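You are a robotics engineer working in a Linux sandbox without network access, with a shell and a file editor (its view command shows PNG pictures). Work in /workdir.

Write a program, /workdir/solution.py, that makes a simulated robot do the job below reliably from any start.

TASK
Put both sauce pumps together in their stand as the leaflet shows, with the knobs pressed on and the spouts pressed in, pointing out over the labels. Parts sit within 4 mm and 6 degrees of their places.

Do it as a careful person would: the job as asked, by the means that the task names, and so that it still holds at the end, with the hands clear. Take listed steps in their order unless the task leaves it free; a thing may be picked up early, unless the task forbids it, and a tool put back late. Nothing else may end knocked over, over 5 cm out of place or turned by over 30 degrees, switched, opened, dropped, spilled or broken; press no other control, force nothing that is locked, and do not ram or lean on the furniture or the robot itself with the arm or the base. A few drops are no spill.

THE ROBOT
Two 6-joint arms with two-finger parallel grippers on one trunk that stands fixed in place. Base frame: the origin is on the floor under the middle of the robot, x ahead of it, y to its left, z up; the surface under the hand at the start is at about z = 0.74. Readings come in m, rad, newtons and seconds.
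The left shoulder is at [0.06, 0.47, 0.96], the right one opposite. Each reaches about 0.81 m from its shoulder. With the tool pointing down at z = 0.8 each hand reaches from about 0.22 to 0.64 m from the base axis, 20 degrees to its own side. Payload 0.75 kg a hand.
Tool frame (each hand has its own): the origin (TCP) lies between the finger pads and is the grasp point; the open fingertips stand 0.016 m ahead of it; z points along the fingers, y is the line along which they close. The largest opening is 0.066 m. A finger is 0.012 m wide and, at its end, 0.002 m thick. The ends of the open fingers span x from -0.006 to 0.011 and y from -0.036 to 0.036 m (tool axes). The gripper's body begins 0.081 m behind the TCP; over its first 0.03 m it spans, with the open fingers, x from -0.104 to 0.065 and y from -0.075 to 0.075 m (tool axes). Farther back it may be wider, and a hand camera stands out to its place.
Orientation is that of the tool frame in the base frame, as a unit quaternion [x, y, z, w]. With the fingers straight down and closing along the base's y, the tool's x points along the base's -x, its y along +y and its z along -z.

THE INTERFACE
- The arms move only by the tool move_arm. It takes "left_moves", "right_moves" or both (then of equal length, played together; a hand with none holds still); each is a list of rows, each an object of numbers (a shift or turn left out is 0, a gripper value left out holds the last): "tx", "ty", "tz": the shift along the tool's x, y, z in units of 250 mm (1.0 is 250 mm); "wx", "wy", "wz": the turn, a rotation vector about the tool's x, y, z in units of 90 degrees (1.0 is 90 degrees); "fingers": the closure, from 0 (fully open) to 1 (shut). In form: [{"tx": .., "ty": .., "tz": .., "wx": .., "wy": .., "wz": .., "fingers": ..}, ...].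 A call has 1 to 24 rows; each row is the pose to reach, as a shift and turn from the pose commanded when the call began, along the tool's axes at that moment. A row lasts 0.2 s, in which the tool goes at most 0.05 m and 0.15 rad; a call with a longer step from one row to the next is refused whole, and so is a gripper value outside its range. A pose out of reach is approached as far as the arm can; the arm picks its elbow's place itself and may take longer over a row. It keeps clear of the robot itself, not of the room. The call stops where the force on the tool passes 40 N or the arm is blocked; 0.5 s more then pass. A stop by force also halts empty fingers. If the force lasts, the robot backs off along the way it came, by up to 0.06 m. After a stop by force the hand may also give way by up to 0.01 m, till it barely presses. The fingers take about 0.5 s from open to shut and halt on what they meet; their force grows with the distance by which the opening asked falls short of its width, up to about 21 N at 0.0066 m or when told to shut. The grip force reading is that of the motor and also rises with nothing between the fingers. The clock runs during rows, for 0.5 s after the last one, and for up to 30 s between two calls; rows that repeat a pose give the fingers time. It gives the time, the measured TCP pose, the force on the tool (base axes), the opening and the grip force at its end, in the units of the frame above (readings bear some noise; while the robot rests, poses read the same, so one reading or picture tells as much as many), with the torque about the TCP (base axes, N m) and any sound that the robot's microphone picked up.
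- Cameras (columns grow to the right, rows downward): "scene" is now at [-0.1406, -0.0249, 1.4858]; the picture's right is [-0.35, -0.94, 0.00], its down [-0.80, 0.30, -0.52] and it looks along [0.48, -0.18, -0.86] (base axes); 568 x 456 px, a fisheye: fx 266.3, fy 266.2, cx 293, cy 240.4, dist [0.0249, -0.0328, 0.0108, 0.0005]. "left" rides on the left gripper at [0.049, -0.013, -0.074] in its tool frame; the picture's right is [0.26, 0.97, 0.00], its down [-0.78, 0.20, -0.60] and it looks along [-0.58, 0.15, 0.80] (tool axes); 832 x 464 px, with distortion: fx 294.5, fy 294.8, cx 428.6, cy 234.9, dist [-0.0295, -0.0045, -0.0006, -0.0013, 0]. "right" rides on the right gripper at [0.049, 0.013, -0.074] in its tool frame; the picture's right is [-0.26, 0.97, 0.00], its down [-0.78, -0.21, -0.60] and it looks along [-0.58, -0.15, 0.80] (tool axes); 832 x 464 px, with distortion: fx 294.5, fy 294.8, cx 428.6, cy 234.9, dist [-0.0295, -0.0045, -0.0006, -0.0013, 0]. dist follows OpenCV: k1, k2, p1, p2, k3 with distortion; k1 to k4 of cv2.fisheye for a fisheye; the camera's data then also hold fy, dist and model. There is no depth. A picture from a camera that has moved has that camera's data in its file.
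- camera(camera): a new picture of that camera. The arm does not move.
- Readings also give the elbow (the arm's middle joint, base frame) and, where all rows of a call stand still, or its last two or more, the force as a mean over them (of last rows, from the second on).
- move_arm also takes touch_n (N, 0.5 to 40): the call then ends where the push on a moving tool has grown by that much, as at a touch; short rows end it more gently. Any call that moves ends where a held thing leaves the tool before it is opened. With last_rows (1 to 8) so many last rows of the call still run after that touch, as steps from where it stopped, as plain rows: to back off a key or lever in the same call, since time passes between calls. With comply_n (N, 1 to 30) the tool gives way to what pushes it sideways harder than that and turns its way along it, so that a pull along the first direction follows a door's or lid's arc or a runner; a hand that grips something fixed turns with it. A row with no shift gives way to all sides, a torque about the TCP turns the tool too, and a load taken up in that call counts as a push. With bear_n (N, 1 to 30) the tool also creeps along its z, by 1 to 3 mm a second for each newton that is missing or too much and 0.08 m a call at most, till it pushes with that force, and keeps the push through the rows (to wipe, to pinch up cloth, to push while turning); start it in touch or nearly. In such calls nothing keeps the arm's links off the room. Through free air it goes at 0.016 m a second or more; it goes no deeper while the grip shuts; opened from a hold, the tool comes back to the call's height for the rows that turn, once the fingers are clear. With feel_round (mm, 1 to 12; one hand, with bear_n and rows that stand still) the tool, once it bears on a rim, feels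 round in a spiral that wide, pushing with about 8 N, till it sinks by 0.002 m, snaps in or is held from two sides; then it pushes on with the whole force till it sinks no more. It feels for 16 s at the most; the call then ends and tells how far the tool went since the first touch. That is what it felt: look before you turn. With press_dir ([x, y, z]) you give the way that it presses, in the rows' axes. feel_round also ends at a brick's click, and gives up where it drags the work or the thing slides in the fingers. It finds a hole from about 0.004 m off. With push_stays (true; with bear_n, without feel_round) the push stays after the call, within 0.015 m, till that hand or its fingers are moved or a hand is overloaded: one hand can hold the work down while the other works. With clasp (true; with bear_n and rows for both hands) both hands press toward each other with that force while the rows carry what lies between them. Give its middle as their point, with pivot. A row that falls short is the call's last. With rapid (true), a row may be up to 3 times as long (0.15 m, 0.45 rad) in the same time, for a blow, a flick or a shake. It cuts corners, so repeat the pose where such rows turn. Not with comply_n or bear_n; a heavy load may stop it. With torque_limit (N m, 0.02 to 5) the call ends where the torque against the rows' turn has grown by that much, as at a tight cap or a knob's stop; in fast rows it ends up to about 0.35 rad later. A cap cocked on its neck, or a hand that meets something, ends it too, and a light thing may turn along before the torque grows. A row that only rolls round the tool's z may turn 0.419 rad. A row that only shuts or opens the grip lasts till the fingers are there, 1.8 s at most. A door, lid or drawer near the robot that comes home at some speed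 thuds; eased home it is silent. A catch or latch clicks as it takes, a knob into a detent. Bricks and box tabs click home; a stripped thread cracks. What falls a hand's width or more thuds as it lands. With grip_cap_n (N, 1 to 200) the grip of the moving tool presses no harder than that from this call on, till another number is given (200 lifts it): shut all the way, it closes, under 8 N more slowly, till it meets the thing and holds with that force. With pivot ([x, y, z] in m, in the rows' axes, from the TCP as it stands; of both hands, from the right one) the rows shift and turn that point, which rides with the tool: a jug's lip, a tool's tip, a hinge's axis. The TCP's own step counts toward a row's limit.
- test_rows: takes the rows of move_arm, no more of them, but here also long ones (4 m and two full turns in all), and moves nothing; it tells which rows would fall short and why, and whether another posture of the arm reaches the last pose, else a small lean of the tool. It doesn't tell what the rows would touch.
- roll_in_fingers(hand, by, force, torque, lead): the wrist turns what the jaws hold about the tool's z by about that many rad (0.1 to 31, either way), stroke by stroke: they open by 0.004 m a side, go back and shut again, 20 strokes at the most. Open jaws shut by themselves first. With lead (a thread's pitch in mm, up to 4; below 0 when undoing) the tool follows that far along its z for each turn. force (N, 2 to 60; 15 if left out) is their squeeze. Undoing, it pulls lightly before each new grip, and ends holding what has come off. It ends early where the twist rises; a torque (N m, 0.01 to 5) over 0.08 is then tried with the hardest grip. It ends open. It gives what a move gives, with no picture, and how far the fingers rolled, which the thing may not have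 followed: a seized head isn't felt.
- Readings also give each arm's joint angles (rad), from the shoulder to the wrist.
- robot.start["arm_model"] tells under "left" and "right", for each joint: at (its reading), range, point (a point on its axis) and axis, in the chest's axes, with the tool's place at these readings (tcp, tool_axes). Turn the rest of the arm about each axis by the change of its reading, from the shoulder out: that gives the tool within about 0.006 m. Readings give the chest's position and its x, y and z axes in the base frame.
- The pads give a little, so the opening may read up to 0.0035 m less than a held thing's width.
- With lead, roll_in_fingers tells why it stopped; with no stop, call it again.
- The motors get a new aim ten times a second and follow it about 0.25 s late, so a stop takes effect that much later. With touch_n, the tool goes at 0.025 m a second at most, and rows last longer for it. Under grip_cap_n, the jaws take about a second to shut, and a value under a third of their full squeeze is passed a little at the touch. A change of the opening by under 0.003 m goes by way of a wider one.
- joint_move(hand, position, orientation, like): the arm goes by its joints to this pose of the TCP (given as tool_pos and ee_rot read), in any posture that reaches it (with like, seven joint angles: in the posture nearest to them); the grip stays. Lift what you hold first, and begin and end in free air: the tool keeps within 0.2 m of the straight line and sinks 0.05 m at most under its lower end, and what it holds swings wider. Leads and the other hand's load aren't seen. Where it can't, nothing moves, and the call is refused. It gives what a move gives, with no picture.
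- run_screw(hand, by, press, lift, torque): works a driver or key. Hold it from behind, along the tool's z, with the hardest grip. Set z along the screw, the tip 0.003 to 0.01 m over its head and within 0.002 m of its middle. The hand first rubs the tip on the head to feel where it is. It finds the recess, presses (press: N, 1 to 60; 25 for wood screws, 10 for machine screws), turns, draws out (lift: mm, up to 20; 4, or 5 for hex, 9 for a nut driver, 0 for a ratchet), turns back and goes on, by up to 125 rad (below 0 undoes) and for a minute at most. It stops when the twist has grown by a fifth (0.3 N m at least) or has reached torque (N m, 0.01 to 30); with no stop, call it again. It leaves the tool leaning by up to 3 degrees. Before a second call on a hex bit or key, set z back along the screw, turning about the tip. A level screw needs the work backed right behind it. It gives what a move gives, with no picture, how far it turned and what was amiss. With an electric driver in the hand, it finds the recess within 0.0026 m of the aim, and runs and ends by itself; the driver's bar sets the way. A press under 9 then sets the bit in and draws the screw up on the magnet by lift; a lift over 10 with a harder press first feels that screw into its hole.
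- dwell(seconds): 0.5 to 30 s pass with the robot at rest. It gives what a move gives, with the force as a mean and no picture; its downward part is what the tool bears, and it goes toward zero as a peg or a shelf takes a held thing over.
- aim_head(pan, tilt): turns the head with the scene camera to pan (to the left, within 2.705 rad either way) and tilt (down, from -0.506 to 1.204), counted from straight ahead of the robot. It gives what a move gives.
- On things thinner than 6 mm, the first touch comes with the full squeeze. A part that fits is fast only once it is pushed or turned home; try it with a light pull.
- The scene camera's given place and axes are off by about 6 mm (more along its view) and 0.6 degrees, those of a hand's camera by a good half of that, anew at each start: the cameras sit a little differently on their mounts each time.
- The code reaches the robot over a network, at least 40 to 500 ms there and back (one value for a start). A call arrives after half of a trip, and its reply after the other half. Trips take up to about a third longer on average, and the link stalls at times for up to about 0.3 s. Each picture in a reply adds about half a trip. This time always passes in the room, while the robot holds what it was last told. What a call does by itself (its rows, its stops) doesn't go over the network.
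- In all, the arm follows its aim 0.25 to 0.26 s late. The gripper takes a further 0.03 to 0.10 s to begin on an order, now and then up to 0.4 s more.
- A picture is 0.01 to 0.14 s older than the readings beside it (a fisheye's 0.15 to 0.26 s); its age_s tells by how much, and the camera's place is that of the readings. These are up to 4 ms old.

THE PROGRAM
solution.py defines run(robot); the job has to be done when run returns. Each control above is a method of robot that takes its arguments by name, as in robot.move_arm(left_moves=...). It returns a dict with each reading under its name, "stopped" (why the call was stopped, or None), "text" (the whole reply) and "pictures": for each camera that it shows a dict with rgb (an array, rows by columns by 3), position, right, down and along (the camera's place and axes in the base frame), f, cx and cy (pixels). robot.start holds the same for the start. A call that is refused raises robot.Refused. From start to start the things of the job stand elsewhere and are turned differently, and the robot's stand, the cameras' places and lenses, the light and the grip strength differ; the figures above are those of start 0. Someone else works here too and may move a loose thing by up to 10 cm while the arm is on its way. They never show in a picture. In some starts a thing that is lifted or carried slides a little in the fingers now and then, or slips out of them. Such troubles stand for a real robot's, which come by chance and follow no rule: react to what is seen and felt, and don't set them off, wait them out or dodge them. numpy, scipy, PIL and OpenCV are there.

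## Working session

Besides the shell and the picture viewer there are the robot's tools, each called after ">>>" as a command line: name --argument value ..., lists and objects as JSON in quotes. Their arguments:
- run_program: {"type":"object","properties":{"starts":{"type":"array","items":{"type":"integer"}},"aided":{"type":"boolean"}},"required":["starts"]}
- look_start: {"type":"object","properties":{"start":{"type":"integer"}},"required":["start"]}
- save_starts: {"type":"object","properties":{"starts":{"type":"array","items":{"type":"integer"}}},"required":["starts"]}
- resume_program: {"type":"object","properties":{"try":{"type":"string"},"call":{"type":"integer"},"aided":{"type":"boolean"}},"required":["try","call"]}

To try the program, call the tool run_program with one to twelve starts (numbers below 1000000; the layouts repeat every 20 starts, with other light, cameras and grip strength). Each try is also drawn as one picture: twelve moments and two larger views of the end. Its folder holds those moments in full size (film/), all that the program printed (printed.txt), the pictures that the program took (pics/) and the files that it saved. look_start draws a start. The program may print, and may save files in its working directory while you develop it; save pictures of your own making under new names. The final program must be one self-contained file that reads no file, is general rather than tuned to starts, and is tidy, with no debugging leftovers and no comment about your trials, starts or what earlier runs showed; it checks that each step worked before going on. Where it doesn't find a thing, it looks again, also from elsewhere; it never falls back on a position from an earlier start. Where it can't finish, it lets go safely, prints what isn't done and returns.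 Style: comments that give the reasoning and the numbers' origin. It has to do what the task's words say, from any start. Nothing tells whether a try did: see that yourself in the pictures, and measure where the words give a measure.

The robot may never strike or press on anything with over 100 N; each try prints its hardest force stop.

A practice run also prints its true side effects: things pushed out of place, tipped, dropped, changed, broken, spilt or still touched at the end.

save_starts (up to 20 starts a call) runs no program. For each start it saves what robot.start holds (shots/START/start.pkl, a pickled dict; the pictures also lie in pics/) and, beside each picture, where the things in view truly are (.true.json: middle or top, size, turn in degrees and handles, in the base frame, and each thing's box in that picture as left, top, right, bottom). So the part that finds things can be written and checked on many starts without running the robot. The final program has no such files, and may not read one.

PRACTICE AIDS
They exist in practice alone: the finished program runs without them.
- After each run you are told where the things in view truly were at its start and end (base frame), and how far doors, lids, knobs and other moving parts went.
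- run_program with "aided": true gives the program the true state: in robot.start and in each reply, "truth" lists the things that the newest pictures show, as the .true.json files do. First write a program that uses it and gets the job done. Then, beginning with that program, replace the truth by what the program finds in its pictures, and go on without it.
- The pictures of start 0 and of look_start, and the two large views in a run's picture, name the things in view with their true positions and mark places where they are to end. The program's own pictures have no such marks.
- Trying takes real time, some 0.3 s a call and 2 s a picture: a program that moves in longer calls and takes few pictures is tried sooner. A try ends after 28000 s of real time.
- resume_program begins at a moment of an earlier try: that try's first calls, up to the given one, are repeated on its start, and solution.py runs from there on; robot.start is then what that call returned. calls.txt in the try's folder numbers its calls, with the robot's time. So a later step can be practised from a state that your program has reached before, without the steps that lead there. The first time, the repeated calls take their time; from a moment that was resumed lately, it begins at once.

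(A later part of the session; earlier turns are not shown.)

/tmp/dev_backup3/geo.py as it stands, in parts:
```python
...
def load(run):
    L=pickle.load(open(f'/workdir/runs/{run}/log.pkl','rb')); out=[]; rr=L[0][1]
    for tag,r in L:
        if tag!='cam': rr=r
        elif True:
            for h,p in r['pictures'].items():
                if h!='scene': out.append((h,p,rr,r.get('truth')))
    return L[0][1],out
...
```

```bash
cd /workdir; cat /tmp/v1.py; python - <<'E'
import cv2,numpy as np
ims=[]
for c in (383,389,392,398):
    a=[cv2.imread(f'/workdir/runs/018_start11/o{c:04d}_look_{i}.jpg') for i in (0,1)]
    print(a[0].shape)
    ims.append(np.hstack([a[0][100:620,250:1000],cv2.resize(a[1][200:460,420:795],None,fx=2,fy=2)]))
cv2.imwrite('m1.png',cv2.resize(np.vstack(ims),None,fx=0.85,fy=0.85))
E
```

```text
exec(open('/workdir/dev/looks.py').read())
ims=[]
for run,c,name in [a.split(':') for a in sys.argv[2:]]:
    L=Look(run,int(c))
    for i in range(len(L.views)): ims.append(L.crop(i,L[name.replace('-',' ')],size=380,pad=1.6,dots=os.environ.get('D','1')=='1'))
montage(ims,int(sys.argv[1]),'/workdir/m1.png')
(696, 1248, 3)
(696, 1248, 3)
(696, 1248, 3)
(696, 1248, 3)
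```

View /workdir/m1.png

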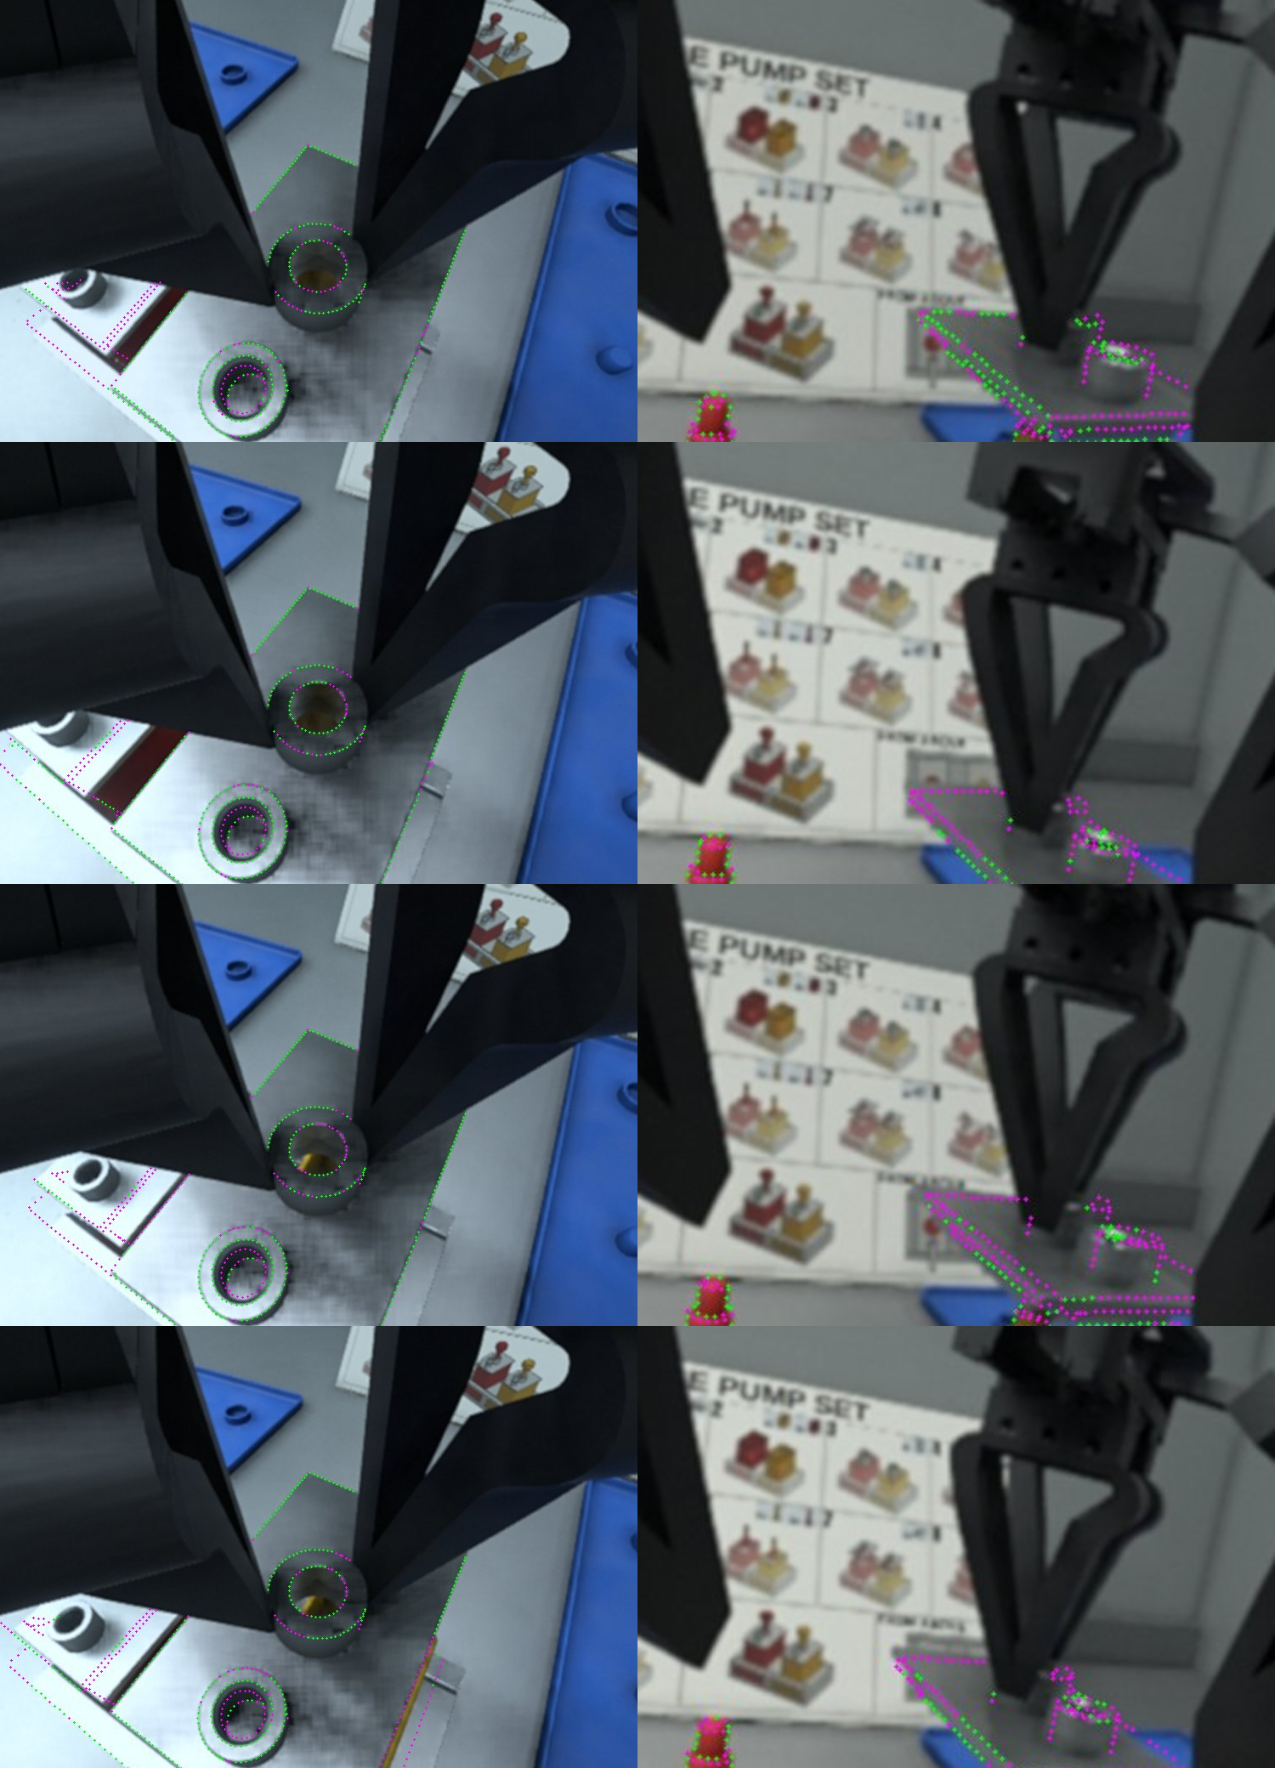

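```bash
cd /workdir; python - <<'E'
import cv2,numpy as np
ims=[cv2.imread(f'/workdir/runs/018_start11/o{c:04d}_look_{i}.jpg') for c,i in ((380,0),(383,0),(383,1))]
cv2.imwrite('m1.png',np.vstack(ims))
E
cat dev/d_vis.py
```

```text
# ---------------------------------------------------------------------------
# Vision: the edges that the shapes would show are matched to those of the
# pictures, and the poses of cameras and things are fitted to the matches.
# ---------------------------------------------------------------------------

class Thing:
    """Something with a pose T; with a parent, `local` is its pose in the parent's frame."""

    def __init__(self, name, mesh=None, local=None, parent=None):
        self.name, self.mesh, self.parent, self.lost = name, mesh, parent, False
        self.local = np.eye(4) if local is None else local

    @property
    def T(self):
        return self.local if self.parent is None else self.parent.T @ self.local

    @T.setter
    def T(self, T):
        self.local = T if self.parent is None else inv(self.parent.T) @ T

    @property
    def at(self):
        return self.T[:3, 3]

    @property
    def root(self):
        return self if self.parent is None else self.parent.root

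    def rest_on(self, parent):
        T = self.T
        self.parent = parent
        self.T = T

    def rides_on(self, other):
        return self is other or (self.parent is not None and self.parent.rides_on(other))


class View:
    """A picture, with the thing that stands for its camera."""

    def __init__(self, picture, camera):
        self.camera, self.hand = camera, []
        self.focus = np.array([picture["f"], picture.get("fy", picture["f"])])
        self.centre = np.array([picture["cx"], picture["cy"]])
        self.dist = np.array(picture["dist"], float)
        self.fisheye = picture["model"] == "fisheye"
        self.rgb = picture["rgb"]
        self.size = np.array(self.rgb.shape[1::-1])
        image = cv2.GaussianBlur(self.rgb.astype(np.float32), (0, 0), 0.7)
        # Most of the room is grey, so the median colour tells the camera's cast.
        cast = np.median(image[::4, ::4] / (image[::4, ::4].mean(2, keepdims=True) + 1), axis=(0, 1))
        image /= np.clip(cast / cast.mean(), 0.9, 1.1)
        self.image = image
        r, g, b = image.transpose(2, 0, 1)
        level = image.max(2) + 15
        # How blue, red, yellow and black each pixel is: about 1 on such things and 0 on grey.
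        tints = [(b - r) / level / 0.5, (r - np.maximum(g, b)) / level / 0.55 - 2 * np.maximum(g - b, 0) / level,
                 (np.minimum(g, r) - b) / level / 0.5, 2 - 2 * level / np.percentile(level[::4, ::4], 70)]
        self.tints = np.clip(np.dstack(tints), 0, 1)

    def pixels(self, p):
        """Pixels of points given in the camera's frame."""
        xy = p[..., :2] / np.maximum(p[..., 2:], 1e-4)
        r2 = (xy ** 2).sum(-1, keepdims=True)
        k = self.dist
        if self.fisheye:
            r = np.sqrt(r2) + 1e-9
            t = np.arctan(r)
            xy = xy * t * (1 + t ** 2 * (k[0] + t ** 2 * (k[1] + t ** 2 * (k[2] + t ** 2 * k[3])))) / r
        else:
            r2 = np.minimum(r2, 4.0)  # the polynomial folds back far outside the picture
            mixed = 2 * (xy * k[[3, 2]]).sum(-1, keepdims=True)
            xy = xy * (1 + r2 * (k[0] + r2 * (k[1] + r2 * k[4])) + mixed) + r2 * k[[3, 2]]
        return xy * self.focus + self.centre

    def project(self, points):
        return self.pixels(apply(inv(self.camera.T), points))

    def inside(self, uv, margin=3):
        return ((uv > margin) & (uv < self.size - 1 - margin)).all(-1)


def sample(image, uv):
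    uv = uv.astype(np.float32)
    return cv2.remap(image, uv[..., 0], uv[..., 1], cv2.INTER_LINEAR, borderMode=cv2.BORDER_REPLICATE)


def cast(view, things, rays):
    """Distance, colour, normal and thing number of what unit rays from the camera meet first."""
    depth, colour = np.full(len(rays), 9.0), np.full(len(rays), GREY)
    normal, owner = np.zeros((len(rays), 3)), np.full(len(rays), -1)
    for number, thing in enumerate(things):
        mesh, T = thing.mesh, inv(thing.T) @ view.camera.T
        eye, d = T[:3, 3], rays @ T[:3, :3].T
        to_middle = mesh.middle - eye
        along = np.maximum(d @ to_middle, 0)
        near = np.flatnonzero(to_middle @ to_middle - along ** 2 < mesh.radius ** 2)
        offset = ((mesh.quads[:, 0] - eye) * mesh.normals).sum(1)
        front = np.flatnonzero(offset < -1e-9)
        if not len(near) or not len(front):
            continue
        q = mesh.quads[front] - eye
        fences = np.cross(q, np.roll(q, -1, axis=1)).astype(np.float32)
        within = np.ones((len(near), len(front)), bool)
        for k in range(4):
            within &= d[near].astype(np.float32) @ fences[:, k].T <= 1e-11
        ray, face = np.nonzero(within)
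        ray, face = near[ray], front[face]
        reach = offset[face] / np.minimum((d[ray] * mesh.normals[face]).sum(1), -1e-9)
        order = np.argsort(-reach)
        order = order[reach[order] < depth[ray[order]]]
        ray, face = ray[order], face[order]
        depth[ray], colour[ray], owner[ray] = reach[order], mesh.colours[face], number
        normal[ray] = mesh.normals[face] @ T[:3, :3]
    return depth, colour, normal, owner


class Edges:
    """Points on the edges that a thing would show in a view, and the colours on either side."""

    def __init__(self, view, thing, things, spacing=3.0, most=500):
        self.view, self.thing = view, thing
        mesh, T = thing.mesh, inv(view.camera.T) @ thing.T
        facing = (mesh.sides * (inv(T)[:3, 3] - mesh.ends[:, :1])).sum(2) > 0
        outline = facing[:, 0] != facing[:, 1]
        shown = np.flatnonzero(outline | (mesh.crease & facing.all(1)))
        ends = apply(T, mesh.ends[shown])
        length = np.linalg.norm(unit(ends[:, 0]) - unit(ends[:, 1]), axis=1) * view.focus[0]
        total = np.cumsum(length)
        marks = np.arange(0.0, total[-1], max(spacing, total[-1] / most / 2))
        k = np.searchsorted(total, marks)
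        share = (1 - (total[k] - marks) / length[k])[:, None]
        p = ends[k, 0] * (1 - share) + ends[k, 1] * share
        keep = (p[:, 2] > 0.4 * np.linalg.norm(p, axis=1)) & view.inside(view.pixels(p))
        p, k, share = p[keep], k[keep], share[keep]
        ray = unit(p)
        across = unit(np.cross(ray, ends[k, 1] - ends[k, 0])) / view.focus[0]
        offsets = (0, -0.4, 0.4, -2.0, 2.0)
        hits = cast(view, things, unit(np.concatenate([ray + o * across for o in offsets])))
        depth, colour, normal, owner = (h.reshape(len(offsets), len(p), *h.shape[1:]) for h in hits)
        distance = np.linalg.norm(p, axis=1)
        # An edge counts if nothing hides it, no finger is beside it, and its two sides differ.
        differ = ((colour[3] != colour[4]) | ((normal[1] * normal[2]).sum(1) < 0.9)
                  | (np.abs(depth[1] - depth[2]) > 4 * MM))
        keep = ((depth[0] > distance - 0.8 * MM) & differ & (colour[1] == colour[3]) & (colour[2] == colour[4])
                & (owner[1:3] == things.index(thing)).any(0))
        if mesh.colours[0] != BLACK:
            keep &= (colour != BLACK).all(0)
        self.edge, self.share = shown[k[keep]], share[keep]
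        self.points = apply(inv(T), p[keep])
        self.uv = view.pixels(p[keep])
        self.normal = unit(view.pixels(ray[keep] + across[keep]) - self.uv)
        self.colours = colour[3:, keep]
        # Expected change of the tints across the edge.
        self.change = np.eye(7)[self.colours[1]][:, 1:5] - np.eye(7)[self.colours[0]][:, 1:5]
        self.weight = np.where(self.colours[0] != self.colours[1], 1.0, 0.35)

    def match(self, reach, count=5):
        """Find the likeliest edges of the picture within `reach` pixels along each normal."""
        steps = np.arange(-reach - 2.5, reach + 3, 0.5)
        uv = self.uv[:, None] + steps[:, None] * self.normal[:, None]
        along = self.normal[:, None, ::-1] * [1.2, -1.2]
        lines = [sample(self.view.image, uv + k * along) for k in (-1, 0, 1)]
        line = sum(lines) / 3
        slope = np.linalg.norm(line[:, 6:-4] - line[:, 4:-6], axis=2)
        slant = np.linalg.norm(lines[2] - lines[0], axis=2)[:, 5:-5] / 2.4
        contrast = np.maximum(slope - 1.5 * slant - 1.0, 0) / (line[:, 5:-5].max(2) + 30)
        tints = sample(self.view.tints, uv)
        change = tints[:, 10:] - tints[:, :-10]
        tinted = self.change.any(1)[:, None]
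        agreed = (change * self.change[:, None]).sum(2) / np.maximum(np.abs(self.change).sum(1), 1)[:, None]
        plain = np.clip(1.2 - 1.5 * np.abs(change[..., :3]).max(2), 0.1, 1)
        # Steel mirrors the blue of the tray that it stands on.
        mirrored = (np.sort(self.colours, axis=0).T == [BLUE, STEEL]).all(1)[:, None]
        fitting = np.where(tinted, np.clip(agreed * 2.2, 0.6 * mirrored, 1), plain)
        score = (contrast / (contrast + 0.04) * fitting * self.view.inside(uv[:, 5:-5], 1))[:, 1:-1]
        before, peak, after = slope[:, :-2], slope[:, 1:-1], slope[:, 2:]
        score *= (peak > before) & (peak >= after)
        offset = steps[6:-6] + 0.25 * (after - before) / np.maximum(2 * peak - before - after, 1e-6)
        best = np.argsort(-score, axis=1)[:, :count]
        self.offsets, self.scores = np.take_along_axis(offset, best, 1), np.take_along_axis(score, best, 1)

    def moved(self, points=None):
        """How far the points now lie along their normals from where they were sampled."""
        points = apply(self.thing.T, self.points) if points is None else points
        return ((self.view.project(points) - self.uv) * self.normal).sum(-1)

    def pull(self, blur):
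        """Offset to the matched edge and its weight, shared softly among the candidates."""
        gaps = self.offsets - self.moved()[:, None]
        shares = self.scores * np.exp(-0.5 * (gaps / blur) ** 2)
        total = shares.sum(1)
        return (shares * gaps).sum(1) / (total + 1e-9), self.weight * total / (total + 0.25)

    def slopes(self):
        """Points in the base frame, and how their offsets change as they shift."""
        points = apply(self.thing.T, self.points)
        now = self.moved(points)
        return points, np.stack([self.moved(points + 1e-5 * e) - now for e in np.eye(3)], 1) / 1e-5

    def support(self):
        """Weight of the points that lie on an edge of the picture, and of all points."""
        gaps = self.offsets - self.moved()[:, None]
        found = (np.minimum(self.scores / 0.35, 1) * np.exp(-0.5 * (gaps / 0.9) ** 4)).max(1)
        return np.array([found @ self.weight, self.weight.sum()])


def find_edges(views, targets, things, reach, **options):
    found = [Edges(view, thing, things + view.hand, **options) for view in views for thing in targets]
    found = [edges for edges in found if len(edges.points)]
    for edges in found:
        edges.match(reach)
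    return found


def fit(views, targets, things, free, reaches=(8, 3), expected=None):
    """Fit the poses in `free` (thing: spread) so that the targets' edges meet the pictures'.

    Each pose is held toward its expected one (by default the one it has) by its spread.
    Returns the matches and the standard deviations that are left."""
    expected = {thing: thing.local for thing in free} | (expected or {})
    stiffness = block_diag(*[t.T[:3, :3] / part ** 2 @ t.T[:3, :3].T
                             for t, both in free.items() for part in (both[:3], both[3:])])
    for reach in reaches:
        found = find_edges(views, targets, things, reach, spacing=3.0 if reach < 5 else 5.0)
        for blur in np.geomspace(reach * 0.6, max(0.7, reach * 0.18), 7):
            H = stiffness.copy()
            g = stiffness @ np.concatenate([
                twist_between(t.T, expected[t] if t.parent is None else t.parent.T @ expected[t]) for t in free])
            for edges in found:
                gap, weight = edges.pull(blur)
                points, slopes = edges.slopes()
                J = np.concatenate([(edges.thing.rides_on(t) - edges.view.camera.rides_on(t))
                                    * np.c_[slopes, np.cross(points - t.at, slopes)] for t in free], axis=1)
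                # Neighbouring points err together, so each counts as less sure than its blur.
                weighted = J.T * weight / (2 * blur) ** 2
                H += weighted @ J
                g += weighted @ gap
            step = np.linalg.solve(H, g).reshape(-1, 6)
            for thing, twist in sorted(zip(free, step), key=lambda pair: -sum(map(pair[0].rides_on, free))):
                thing.T = nudged(thing.T, twist)
    return found, dict(zip(free, np.sqrt(np.diag(np.linalg.inv(H))).reshape(-1, 6)))


def support(found, *things):
    """Share of the things' expected edges that the pictures show, and their weight."""
    seen, total = sum((e.support() for e in found if not things or e.thing in things), np.zeros(2))
    return seen / max(total, 1e-9), total


def search(view, targets, things, mover, poses, width=3.0):
    """Scores of many poses of `mover` (a thing or the camera), which must differ little in turn.

    Edges between colours score by the change of tint across them, others by their contrast."""
    found = [Edges(view, thing, things, spacing=4.0, most=100) for thing in targets]
    points = np.concatenate([apply(e.thing.T, e.points) for e in found])
    if len(points) < 8:
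        return np.zeros(len(poses))
    normal, change, weight = (np.concatenate([getattr(e, name) for e in found]) for name in ("normal", "change", "weight"))
    change = change / np.maximum(np.abs(change).sum(1, keepdims=True), 1)
    tinted = change.any(1)
    tints = cv2.GaussianBlur(view.tints, (0, 0), width / 2)
    shades = cv2.GaussianBlur(np.log(view.image.mean(2) + 25), (0, 0), width / 3)
    moves = np.asarray(poses) @ inv(mover.T)
    if view.camera.rides_on(mover):
        moves = np.linalg.inv(moves)
    scores = []
    for some in np.array_split(inv(view.camera.T) @ moves, len(moves) // 2000 + 1):
        uv = view.pixels(points @ some[:, :3, :3].transpose(0, 2, 1) + some[:, None, :3, 3])
        agreed = ((sample(tints, uv + width * normal) - sample(tints, uv - width * normal)) * change).sum(2)
        across, along = (np.abs(sample(shades, uv + step) - sample(shades, uv - step))
                         for step in (normal * width / 2, normal[:, ::-1] * [width / 2, -width / 2]))
        contrast = (across - along) / (across + along + 0.1)
        scores.append((np.where(tinted, agreed, contrast) * view.inside(uv, 0)) @ weight / weight.sum())
    return np.concatenate(scores)


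def all_shifted(T, shifts):
    poses = np.tile(T, (len(shifts), 1, 1))
    poses[:, :3, 3] += shifts
    return poses


def grid(*ranges):
    """All combinations of values within each (half width, step) of zero."""
    axes = [np.arange(-(half // step), half // step + 1) * step for half, step in ranges]
    return np.stack(np.meshgrid(*axes, indexing="ij"), -1).reshape(-1, len(axes))
```

View /workdir/m1.png

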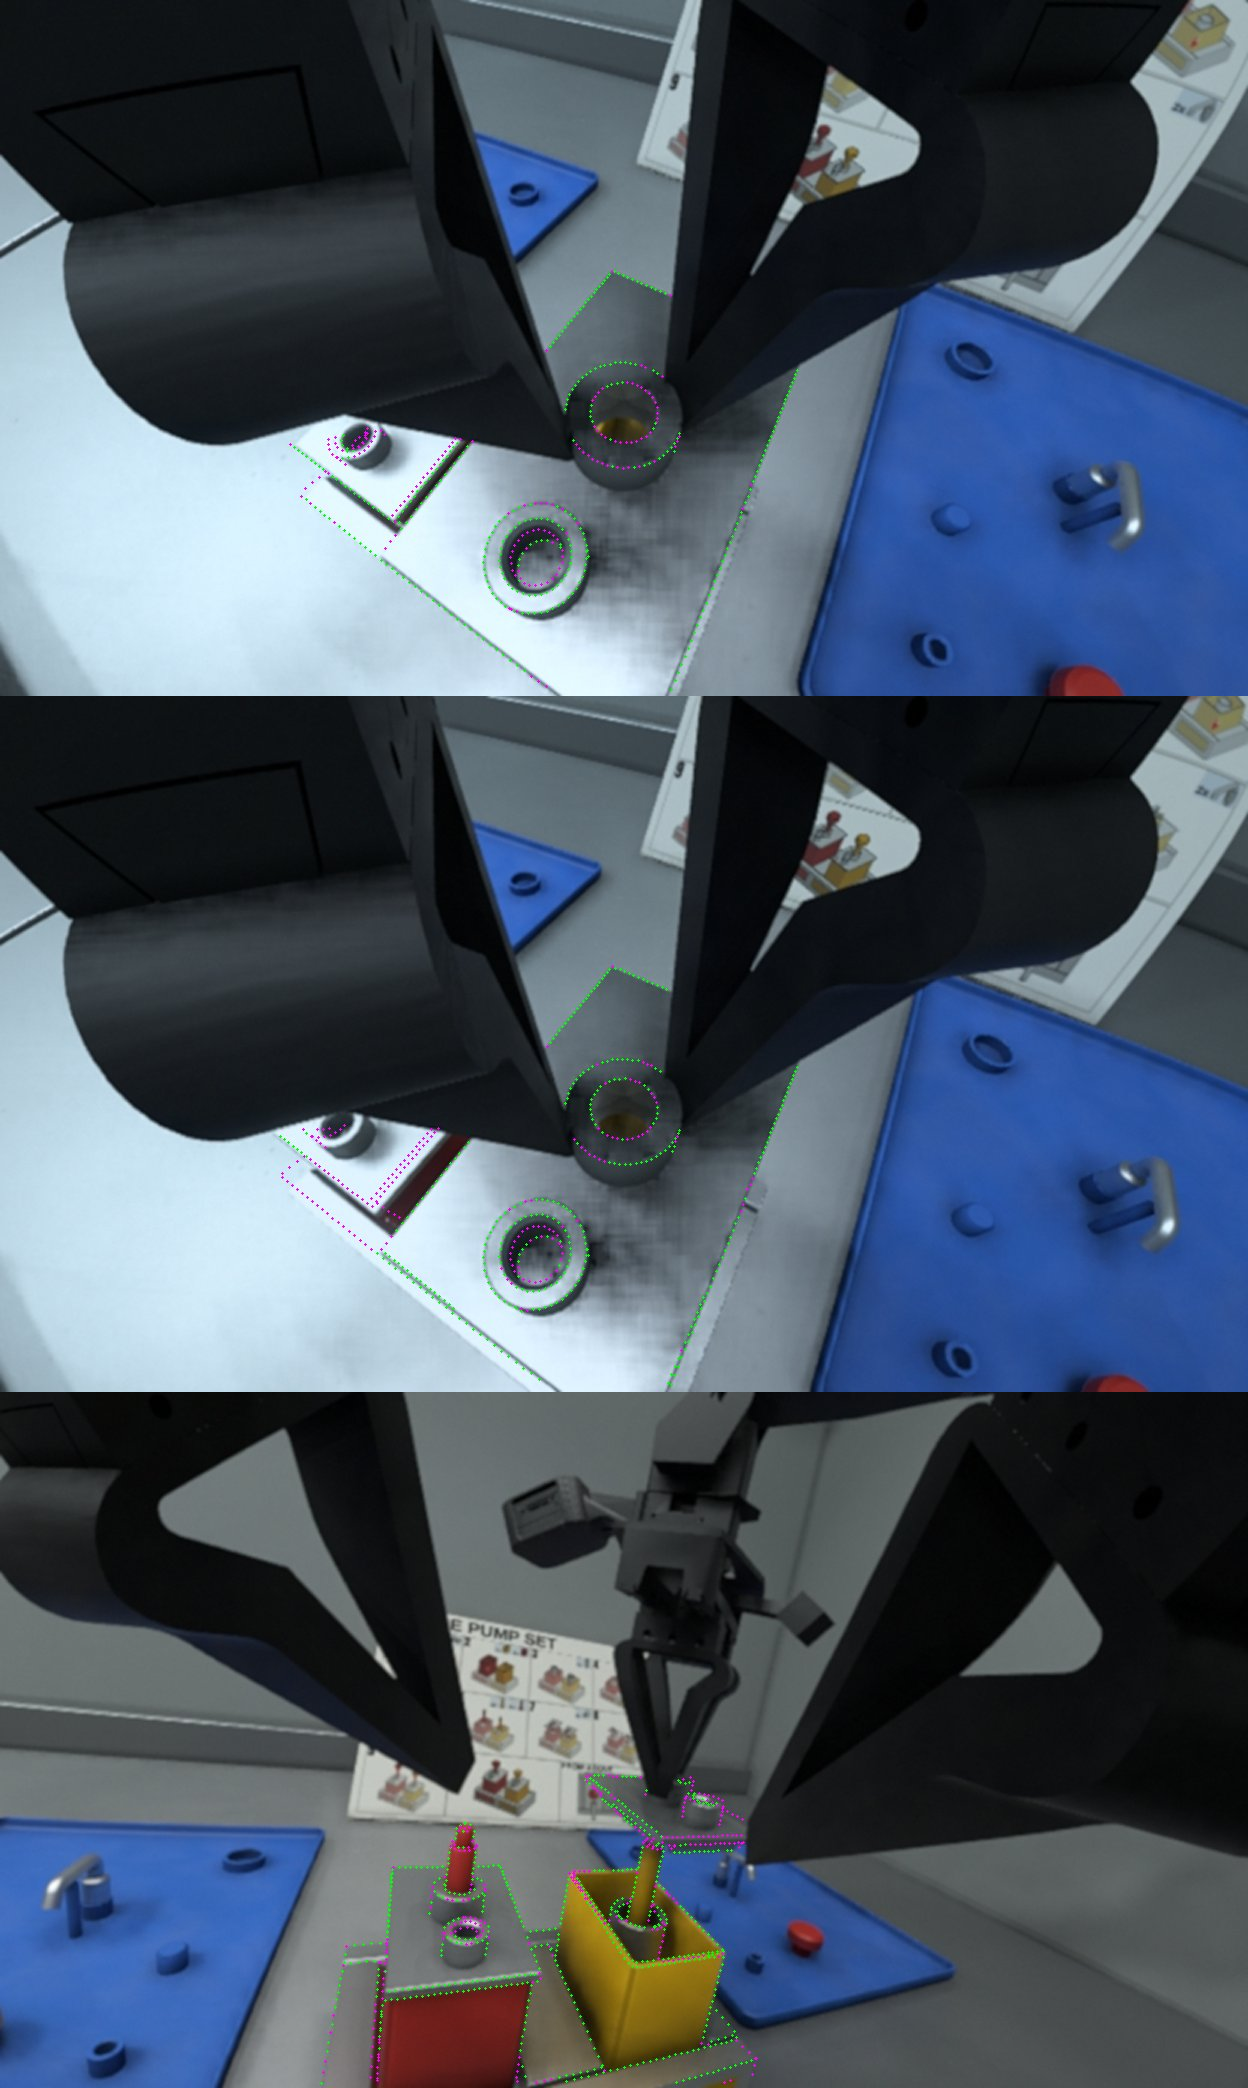

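```bash
cd /workdir/dev; cat looks.py; cat b_mesh.py | head -60
```

```text
import pickle, time, sys, json, glob, os
for f in sorted(glob.glob('/workdir/dev/[a-z]_*.py')) + ['/workdir/dev/dbg.py']: exec(open(f).read())
np.set_printoptions(precision=2, suppress=True, linewidth=200)
def note(*a): pass
def tw(v): return np.r_[np.asarray(v[:3]) / MM, np.asarray(v[3:]) / DEG]
_M = {}
def mesh_for(name, k=0):
    key = (name, k)
    if key not in _M:
        if name.endswith('tray'): m = tray_mesh(1 if name.startswith('left') else -1)
        elif name == 'stand': m = stand_mesh()
        elif ' of the ' in name: m = KINDS[name.split()[0]].mesh(RED if 'red' in name else YELLOW)
        elif name.endswith('hand'): m = body_mesh()
        elif name == 'finger': m = finger_meshes(1 if k % 2 == 0 else -1)[k % 4 // 2]
        else: m = None
        _M[key] = m
    return _M[key]
class Look:
    def __init__(s, run, call, prior=False):
        s.tag = f'{run}:{call}'
        rec, vs = pickle.load(open(f'/workdir/runs/{run}/look{call:04d}.pkl', 'rb'))
        s.all = []; k = 0
        for name, parent, local, before in rec:
            s.all.append(Thing(name, mesh_for(name, k % 4 if name == 'finger' else 0), before if prior and before is not None else local)); k += name == 'finger'
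        for t, r in zip(s.all, rec): t.parent = None if r[1] is None else s.all[r[1]]; t.loose = r[3] is not None
        s.things = [t for t in s.all if t.mesh is not None]
        s.fixtures = [t for t in s.things if t.name != 'finger' and not t.name.endswith('hand')]
        s.views = [View(p, s.all[i]) for i, p in vs]
        s.hands = [v.camera.parent for v in s.views]
    def __getitem__(s, key):
        w = key.split()
        return [t for t in s.all if all(x in t.name.split() for x in w)][0]
    def near(s, p, r=0.1): return [t for t in s.fixtures if norm(apply(t.T, t.mesh.middle) - p) < r + t.mesh.radius]
    def crop(s, i, thing, size=450, found=None, pad=1.15, dots=True, at=None, rad=None):
        v = s.views[i]; c = apply(thing.T, thing.mesh.middle if at is None else np.array(at) * MM); uv = v.project(c)
        h = pad * (thing.mesh.radius if rad is None else rad * MM) * v.focus[0] / apply(inv(v.camera.T), c)[2]
        k = size / (2 * h); M = np.array([[-k, 0, size / 2 + k * uv[0]], [0, -k, size / 2 + k * uv[1]]])
        im = cv2.warpAffine(np.ascontiguousarray(v.rgb[..., ::-1]), M, (size, size), flags=cv2.INTER_CUBIC)
        im = (255 * (im / 255.) ** 0.8).astype(np.uint8)
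        if dots:
            for e in found or find_edges([v], s.near(c), s.things, 3, spacing=max(1.2, 7 / k)):
                if e.view is not v: continue
                gaps = e.offsets - e.moved()[:, None]
                ok = (np.minimum(e.scores / 0.35, 1) * np.exp(-0.5 * (gaps / 0.9) ** 4)).max(1) > 0.5
                for p, o in zip(v.project(apply(e.thing.T, e.points)) @ M[:, :2].T + M[:, 2], ok):
                    cv2.circle(im, tuple(map(int, np.round(p))), 1, (0, 255, 0) if o else (255, 0, 255), -1)
        cv2.putText(im, s.tag[-12:] + ' ' + v.camera.name[0], (3, 14), 0, 0.45, (0, 255, 255), 1)
        return im
def bundle(items, maker, P, names, reach, blurs, psd=1.5):
    """items: (look, things with the shared mesh, targets, free). maker(P, thing) -> Mesh"""
    cache = {}
    def mk(Q, t):
        key = (tuple(Q.values()), 'red' in t.name)
        if key not in cache: cache[key] = maker(type('g', (), Q), RED if 'red' in t.name else YELLOW)
        return cache[key]
    found, ents = [], {}
    for look, own, targets, free in items:
        for t in own: t.mesh = mk(P, t)
        for e in find_edges(look.views, targets, look.things, reach):
            e.p0 = e.points.copy(); e.dP = np.zeros((len(names), len(e.points), 3)); e.free = free
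            if e.thing in own:
                for j, n in enumerate(names):
                    d = (mk(P | {n: P[n] + 0.02}, e.thing).ends - e.thing.mesh.ends) / 0.02
                    e.dP[j] = d[e.edge, 0] * (1 - e.share) + d[e.edge, 1] * e.share
            found.append(e)
        ents |= free
    idx = {t: 6 * i for i, t in enumerate(ents)}; n0 = 6 * len(ents); dp = np.zeros(len(names))
    for t in ents:
        if not hasattr(t, 'exp'): t.exp = t.local
    for blur in blurs:
        st = np.r_[1 / np.concatenate(list(ents.values())) ** 2, np.full(len(names), 1 / psd ** 2)]
        H = np.diag(st); g = st * np.r_[np.concatenate([twist_between(t.T, t.exp if t.parent is None else t.parent.T @ t.exp) for t in ents]), -dp]
        for e in found:
            gap, w = e.pull(blur); pts, sl = e.slopes(); cols = []; Js = []
            for t in e.free:
                k = e.thing.rides_on(t) - e.view.camera.rides_on(t)
                if k: cols += list(range(idx[t], idx[t] + 6)); Js.append(k * np.c_[sl, np.cross(pts - t.at, sl)])
            cols += list(range(n0, n0 + len(names))); Js.append(((e.dP @ e.thing.T[:3, :3].T) * sl).sum(2).T)
            J = np.concatenate(Js, 1); W = J.T * w / (2 * blur) ** 2
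            H[np.ix_(cols, cols)] += W @ J; g[cols] += W @ gap
        s = np.linalg.solve(H, g)
        for t in sorted(ents, key=lambda t: -sum(map(t.rides_on, ents))): t.T = nudged(t.T, s[idx[t]:idx[t] + 6])
        dp += s[n0:]
        for e in found: e.points = e.p0 + np.tensordot(dp, e.dP, 1)
    sd = np.sqrt(np.diag(np.linalg.inv(H)))[n0:]
    for n, d in zip(names, dp): P[n] = float(P[n] + d)
    owns = [t for _, own, _, _ in items for t in own]
    for t in owns: t.mesh = mk(P, t)
    print(' '.join(f'{n}={P[n]:.2f}({s:.2f})' for n, s in zip(names, sd)), '| support %.3f all %.3f' % (support(found, *owns)[0], support(found)[0]))
    return found
# ---------------------------------------------------------------------------
# Shapes. Every thing is a set of skins, each stretched over a stack of rings.
# ---------------------------------------------------------------------------

GREY, BLUE, RED, YELLOW, BLACK, STEEL, WHITE = range(7)


class Mesh:
    """Four-sided faces and the edges between them, from (colour, rings in mm) pairs.

    Rings run anticlockwise and are stacked up the outside and down the inside."""

    def __init__(self, *skins, crease=32 * DEG, grain=2.5 * MM):
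        quads, normals, colours, ends, sides = [], [], [], [], []
        for colour, rings in skins:
            a = np.asarray(rings, float) * MM
            b = np.roll(a, -1, axis=1)
            q = np.stack([a[:-1], b[:-1], b[1:], a[1:]], axis=2)
            n = unit(np.cross(q[:, :, 2] - q[:, :, 0], q[:, :, 3] - q[:, :, 1]))
            quads.append(q.reshape(-1, 4, 3))
            normals.append(n.reshape(-1, 3))
            colours.append(np.full(n.shape[0] * n.shape[1], colour))
            ends += [np.stack([a[:-1], a[1:]], 2), np.stack([a[1:-1], b[1:-1]], 2)]
            sides += [np.stack([n, np.roll(n, 1, axis=1)], 2), np.stack([n[:-1], n[1:]], 2)]
        self.quads, self.normals, self.colours = map(np.concatenate, (quads, normals, colours))
        self.ends = np.concatenate([e.reshape(-1, 2, 3) for e in ends])
        self.sides = np.concatenate([s.reshape(-1, 2, 3) for s in sides])
        self.crease = (self.sides[:, 0] * self.sides[:, 1]).sum(1) < np.cos(crease)
        self.corners = self.quads[:, 0]
        self.middle = (self.corners.min(0) + self.corners.max(0)) / 2
        self.radius = np.linalg.norm(self.quads - self.middle, axis=2).max()
        # Points all over the skins, `grain` apart, for keeping clear of things.
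        points = []
        for a, b, c, d in self.quads:
            u, v = (np.linspace(0, 1, int(max(norm(p - q), norm(r - s)) / grain) + 2)[:, None]
                    for p, q, r, s in ((a, b, c, d), (a, d, b, c)))
            points.append(((a + u * (b - a))[:, None] * (1 - v) + (d + u * (c - d))[:, None] * v).reshape(-1, 3))
        points = np.concatenate(points)
        self.cloud = points[np.unique(np.round(points / grain * 1.4), axis=0, return_index=True)[1]]


def lathe(profile, x=0.0, n=28):
    """Rings of a round thing from (radius, height) pairs."""
    a = np.arange(n) * 2 * np.pi / n
    return [np.c_[x + r * np.cos(a), r * np.sin(a), np.full(n, z)] for r, z in profile]


def slab(profile, y=0.0, n=4):
    """Rings of a rounded rectangle from (half length, half width, corner radius, height)."""
    return [[(sx * (hx - r) + r * np.cos(a), y + sy * (hy - r) + r * np.sin(a), z)
             for k, (sx, sy) in enumerate([(1, 1), (-1, 1), (-1, -1), (1, -1)])
             for a in (k + np.linspace(0, 1, n)) * np.pi / 2] for hx, hy, r, z in profile]


def block(*levels):
    """Rings of a closed block from (x0, x1, y0, y1, height) rectangles."""
    rings = [np.array([(x1, y1, z), (x0, y1, z), (x0, y0, z), (x1, y0, z)]) for x0, x1, y0, y1, z in levels]
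    return [np.tile(rings[0].mean(0), (4, 1))] + rings + [np.tile(rings[-1].mean(0), (4, 1))]
```

```bash
cd /workdir/dev; python - <<'E'
import pickle
L=pickle.load(open('/workdir/runs/018_start11/log.pkl','rb'))
for c,n,k,r in L[381:383]:
    print(c,n,k)
    for t in r['truth']: print('  ',{a:b for a,b in t.items() if a not in ('box',)})
E
```

```text
382 camera {'camera': 'right'}
   {'name': 'pump stand', 'centre': [0.417, -0.041, 0.765], 'size': [0.2, 0.124, 0.05], 'yaw': -89.0, 'tilt': 0, 'foot_top_z': [0.74, 0.79]}
   {'name': 'red jar', 'centre': [0.418, 0.01, 0.795], 'size': [0.056, 0.09, 0.095], 'yaw': -89.0, 'tilt': 0, 'foot_top_z': [0.748, 0.843]}
   {'name': 'pump barrel', 'centre': [0.418, 0.01, 0.796], 'size': [0.032, 0.03, 0.088], 'yaw': -162.0, 'tilt': 0, 'foot_top_z': [0.752, 0.84]}
   {'name': 'pump spring', 'centre': [0.417, 0.012, 0.792], 'size': [0.023, 0.022, 0.036], 'yaw': -126.0, 'tilt': 0, 'foot_top_z': [0.774, 0.81]}
   {'name': 'red piston', 'centre': [0.418, 0.011, 0.85], 'size': [0.024, 0.024, 0.081], 'yaw': -44.0, 'tilt': 0, 'foot_top_z': [0.81, 0.891]}
   {'name': 'pump lid', 'centre': [0.418, 0.01, 0.848], 'size': [0.059, 0.093, 0.025], 'yaw': -89.0, 'tilt': 0, 'foot_top_z': [0.836, 0.861]}
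   {'name': 'yellow jar', 'centre': [0.418, -0.091, 0.795], 'size': [0.056, 0.09, 0.095], 'yaw': -89.0, 'tilt': 0, 'foot_top_z': [0.748, 0.843]}
   {'name': 'pump barrel', 'centre': [0.418, -0.092, 0.796], 'size': [0.032, 0.03, 0.088], 'yaw': -16.0, 'tilt': 0, 'foot_top_z': [0.752, 0.84]}
   {'name': 'pump spring', 'centre': [0.418, -0.092, 0.792], 'size': [0.023, 0.022, 0.036], 'yaw': -73.0, 'tilt': 0, 'foot_top_z': [0.774, 0.81]}
   {'name': 'yellow piston', 'centre': [0.418, -0.092, 0.85], 'size': [0.024, 0.024, 0.081], 'yaw': -119.0, 'tilt': 0, 'foot_top_z': [0.81, 0.891]}
   {'name': 'pump lid', 'centre': [0.417, -0.091, 0.91], 'size': [0.059, 0.093, 0.025], 'yaw': -89.0, 'tilt': 1, 'foot_top_z': [0.897, 0.923]}
   {'name': 'pump spout', 'centre': [0.57, 0.231, 0.77], 'size': [0.015, 0.057, 0.048], 'yaw': -90.0, 'tilt': 1, 'foot_top_z': [0.746, 0.795]}
   {'name': 'red knob', 'centre': [0.475, -0.318, 0.756], 'size': [0.032, 0.032, 0.025], 'yaw': -90.0, 'tilt': 0, 'foot_top_z': [0.744, 0.769]}
   {'name': 'pump spout', 'centre': [0.579, -0.318, 0.77], 'size': [0.015, 0.057, 0.048], 'yaw': -90.0, 'tilt': 1, 'foot_top_z': [0.746, 0.795]}
   {'name': 'yellow knob', 'centre': [0.466, 0.231, 0.756], 'size': [0.032, 0.032, 0.025], 'yaw': -90.0, 'tilt': 0, 'foot_top_z': [0.744, 0.769]}
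   {'name': 'sauce pump set parts tray', 'centre': [0.575, -0.33, 0.762], 'size': [0.27, 0.33, 0.043], 'yaw': -90.0, 'tilt': 0, 'foot_top_z': [0.74, 0.783]}
383 camera {'camera': 'left'}
   {'name': 'pump stand', 'centre': [0.417, -0.041, 0.765], 'size': [0.2, 0.124, 0.05], 'yaw': -89.0, 'tilt': 0, 'foot_top_z': [0.74, 0.79]}
   {'name': 'red jar', 'centre': [0.418, 0.01, 0.795], 'size': [0.056, 0.09, 0.095], 'yaw': -89.0, 'tilt': 0, 'foot_top_z': [0.748, 0.843]}
   {'name': 'pump barrel', 'centre': [0.418, 0.01, 0.796], 'size': [0.032, 0.03, 0.088], 'yaw': -162.0, 'tilt': 0, 'foot_top_z': [0.752, 0.84]}
   {'name': 'pump spring', 'centre': [0.417, 0.012, 0.792], 'size': [0.023, 0.022, 0.036], 'yaw': -126.0, 'tilt': 0, 'foot_top_z': [0.774, 0.81]}
   {'name': 'red piston', 'centre': [0.418, 0.011, 0.85], 'size': [0.024, 0.024, 0.081], 'yaw': -44.0, 'tilt': 0, 'foot_top_z': [0.81, 0.891]}
   {'name': 'pump lid', 'centre': [0.418, 0.01, 0.848], 'size': [0.059, 0.093, 0.025], 'yaw': -89.0, 'tilt': 0, 'foot_top_z': [0.836, 0.861]}
   {'name': 'yellow jar', 'centre': [0.418, -0.091, 0.795], 'size': [0.056, 0.09, 0.095], 'yaw': -89.0, 'tilt': 0, 'foot_top_z': [0.748, 0.843]}
   {'name': 'pump barrel', 'centre': [0.418, -0.092, 0.796], 'size': [0.032, 0.03, 0.088], 'yaw': -16.0, 'tilt': 0, 'foot_top_z': [0.752, 0.84]}
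   {'name': 'pump spring', 'centre': [0.418, -0.092, 0.792], 'size': [0.023, 0.022, 0.036], 'yaw': -73.0, 'tilt': 0, 'foot_top_z': [0.774, 0.81]}
   {'name': 'yellow piston', 'centre': [0.418, -0.092, 0.85], 'size': [0.024, 0.024, 0.081], 'yaw': -119.0, 'tilt': 0, 'foot_top_z': [0.81, 0.891]}
   {'name': 'pump lid', 'centre': [0.417, -0.091, 0.91], 'size': [0.059, 0.093, 0.025], 'yaw': -89.0, 'tilt': 1, 'foot_top_z': [0.897, 0.923]}
   {'name': 'pump spout', 'centre': [0.57, 0.231, 0.77], 'size': [0.015, 0.057, 0.048], 'yaw': -90.0, 'tilt': 1, 'foot_top_z': [0.746, 0.795]}
   {'name': 'red knob', 'centre': [0.475, -0.318, 0.756], 'size': [0.032, 0.032, 0.025], 'yaw': -90.0, 'tilt': 0, 'foot_top_z': [0.744, 0.769]}
   {'name': 'pump spout', 'centre': [0.579, -0.318, 0.77], 'size': [0.015, 0.057, 0.048], 'yaw': -90.0, 'tilt': 1, 'foot_top_z': [0.746, 0.795]}
   {'name': 'yellow knob', 'centre': [0.466, 0.231, 0.756], 'size': [0.032, 0.032, 0.025], 'yaw': -90.0, 'tilt': 0, 'foot_top_z': [0.744, 0.769]}
   {'name': 'sauce pump set parts tray', 'centre': [0.575, -0.33, 0.762], 'size': [0.27, 0.33, 0.043], 'yaw': -90.0, 'tilt': 0, 'foot_top_z': [0.74, 0.783]}
```

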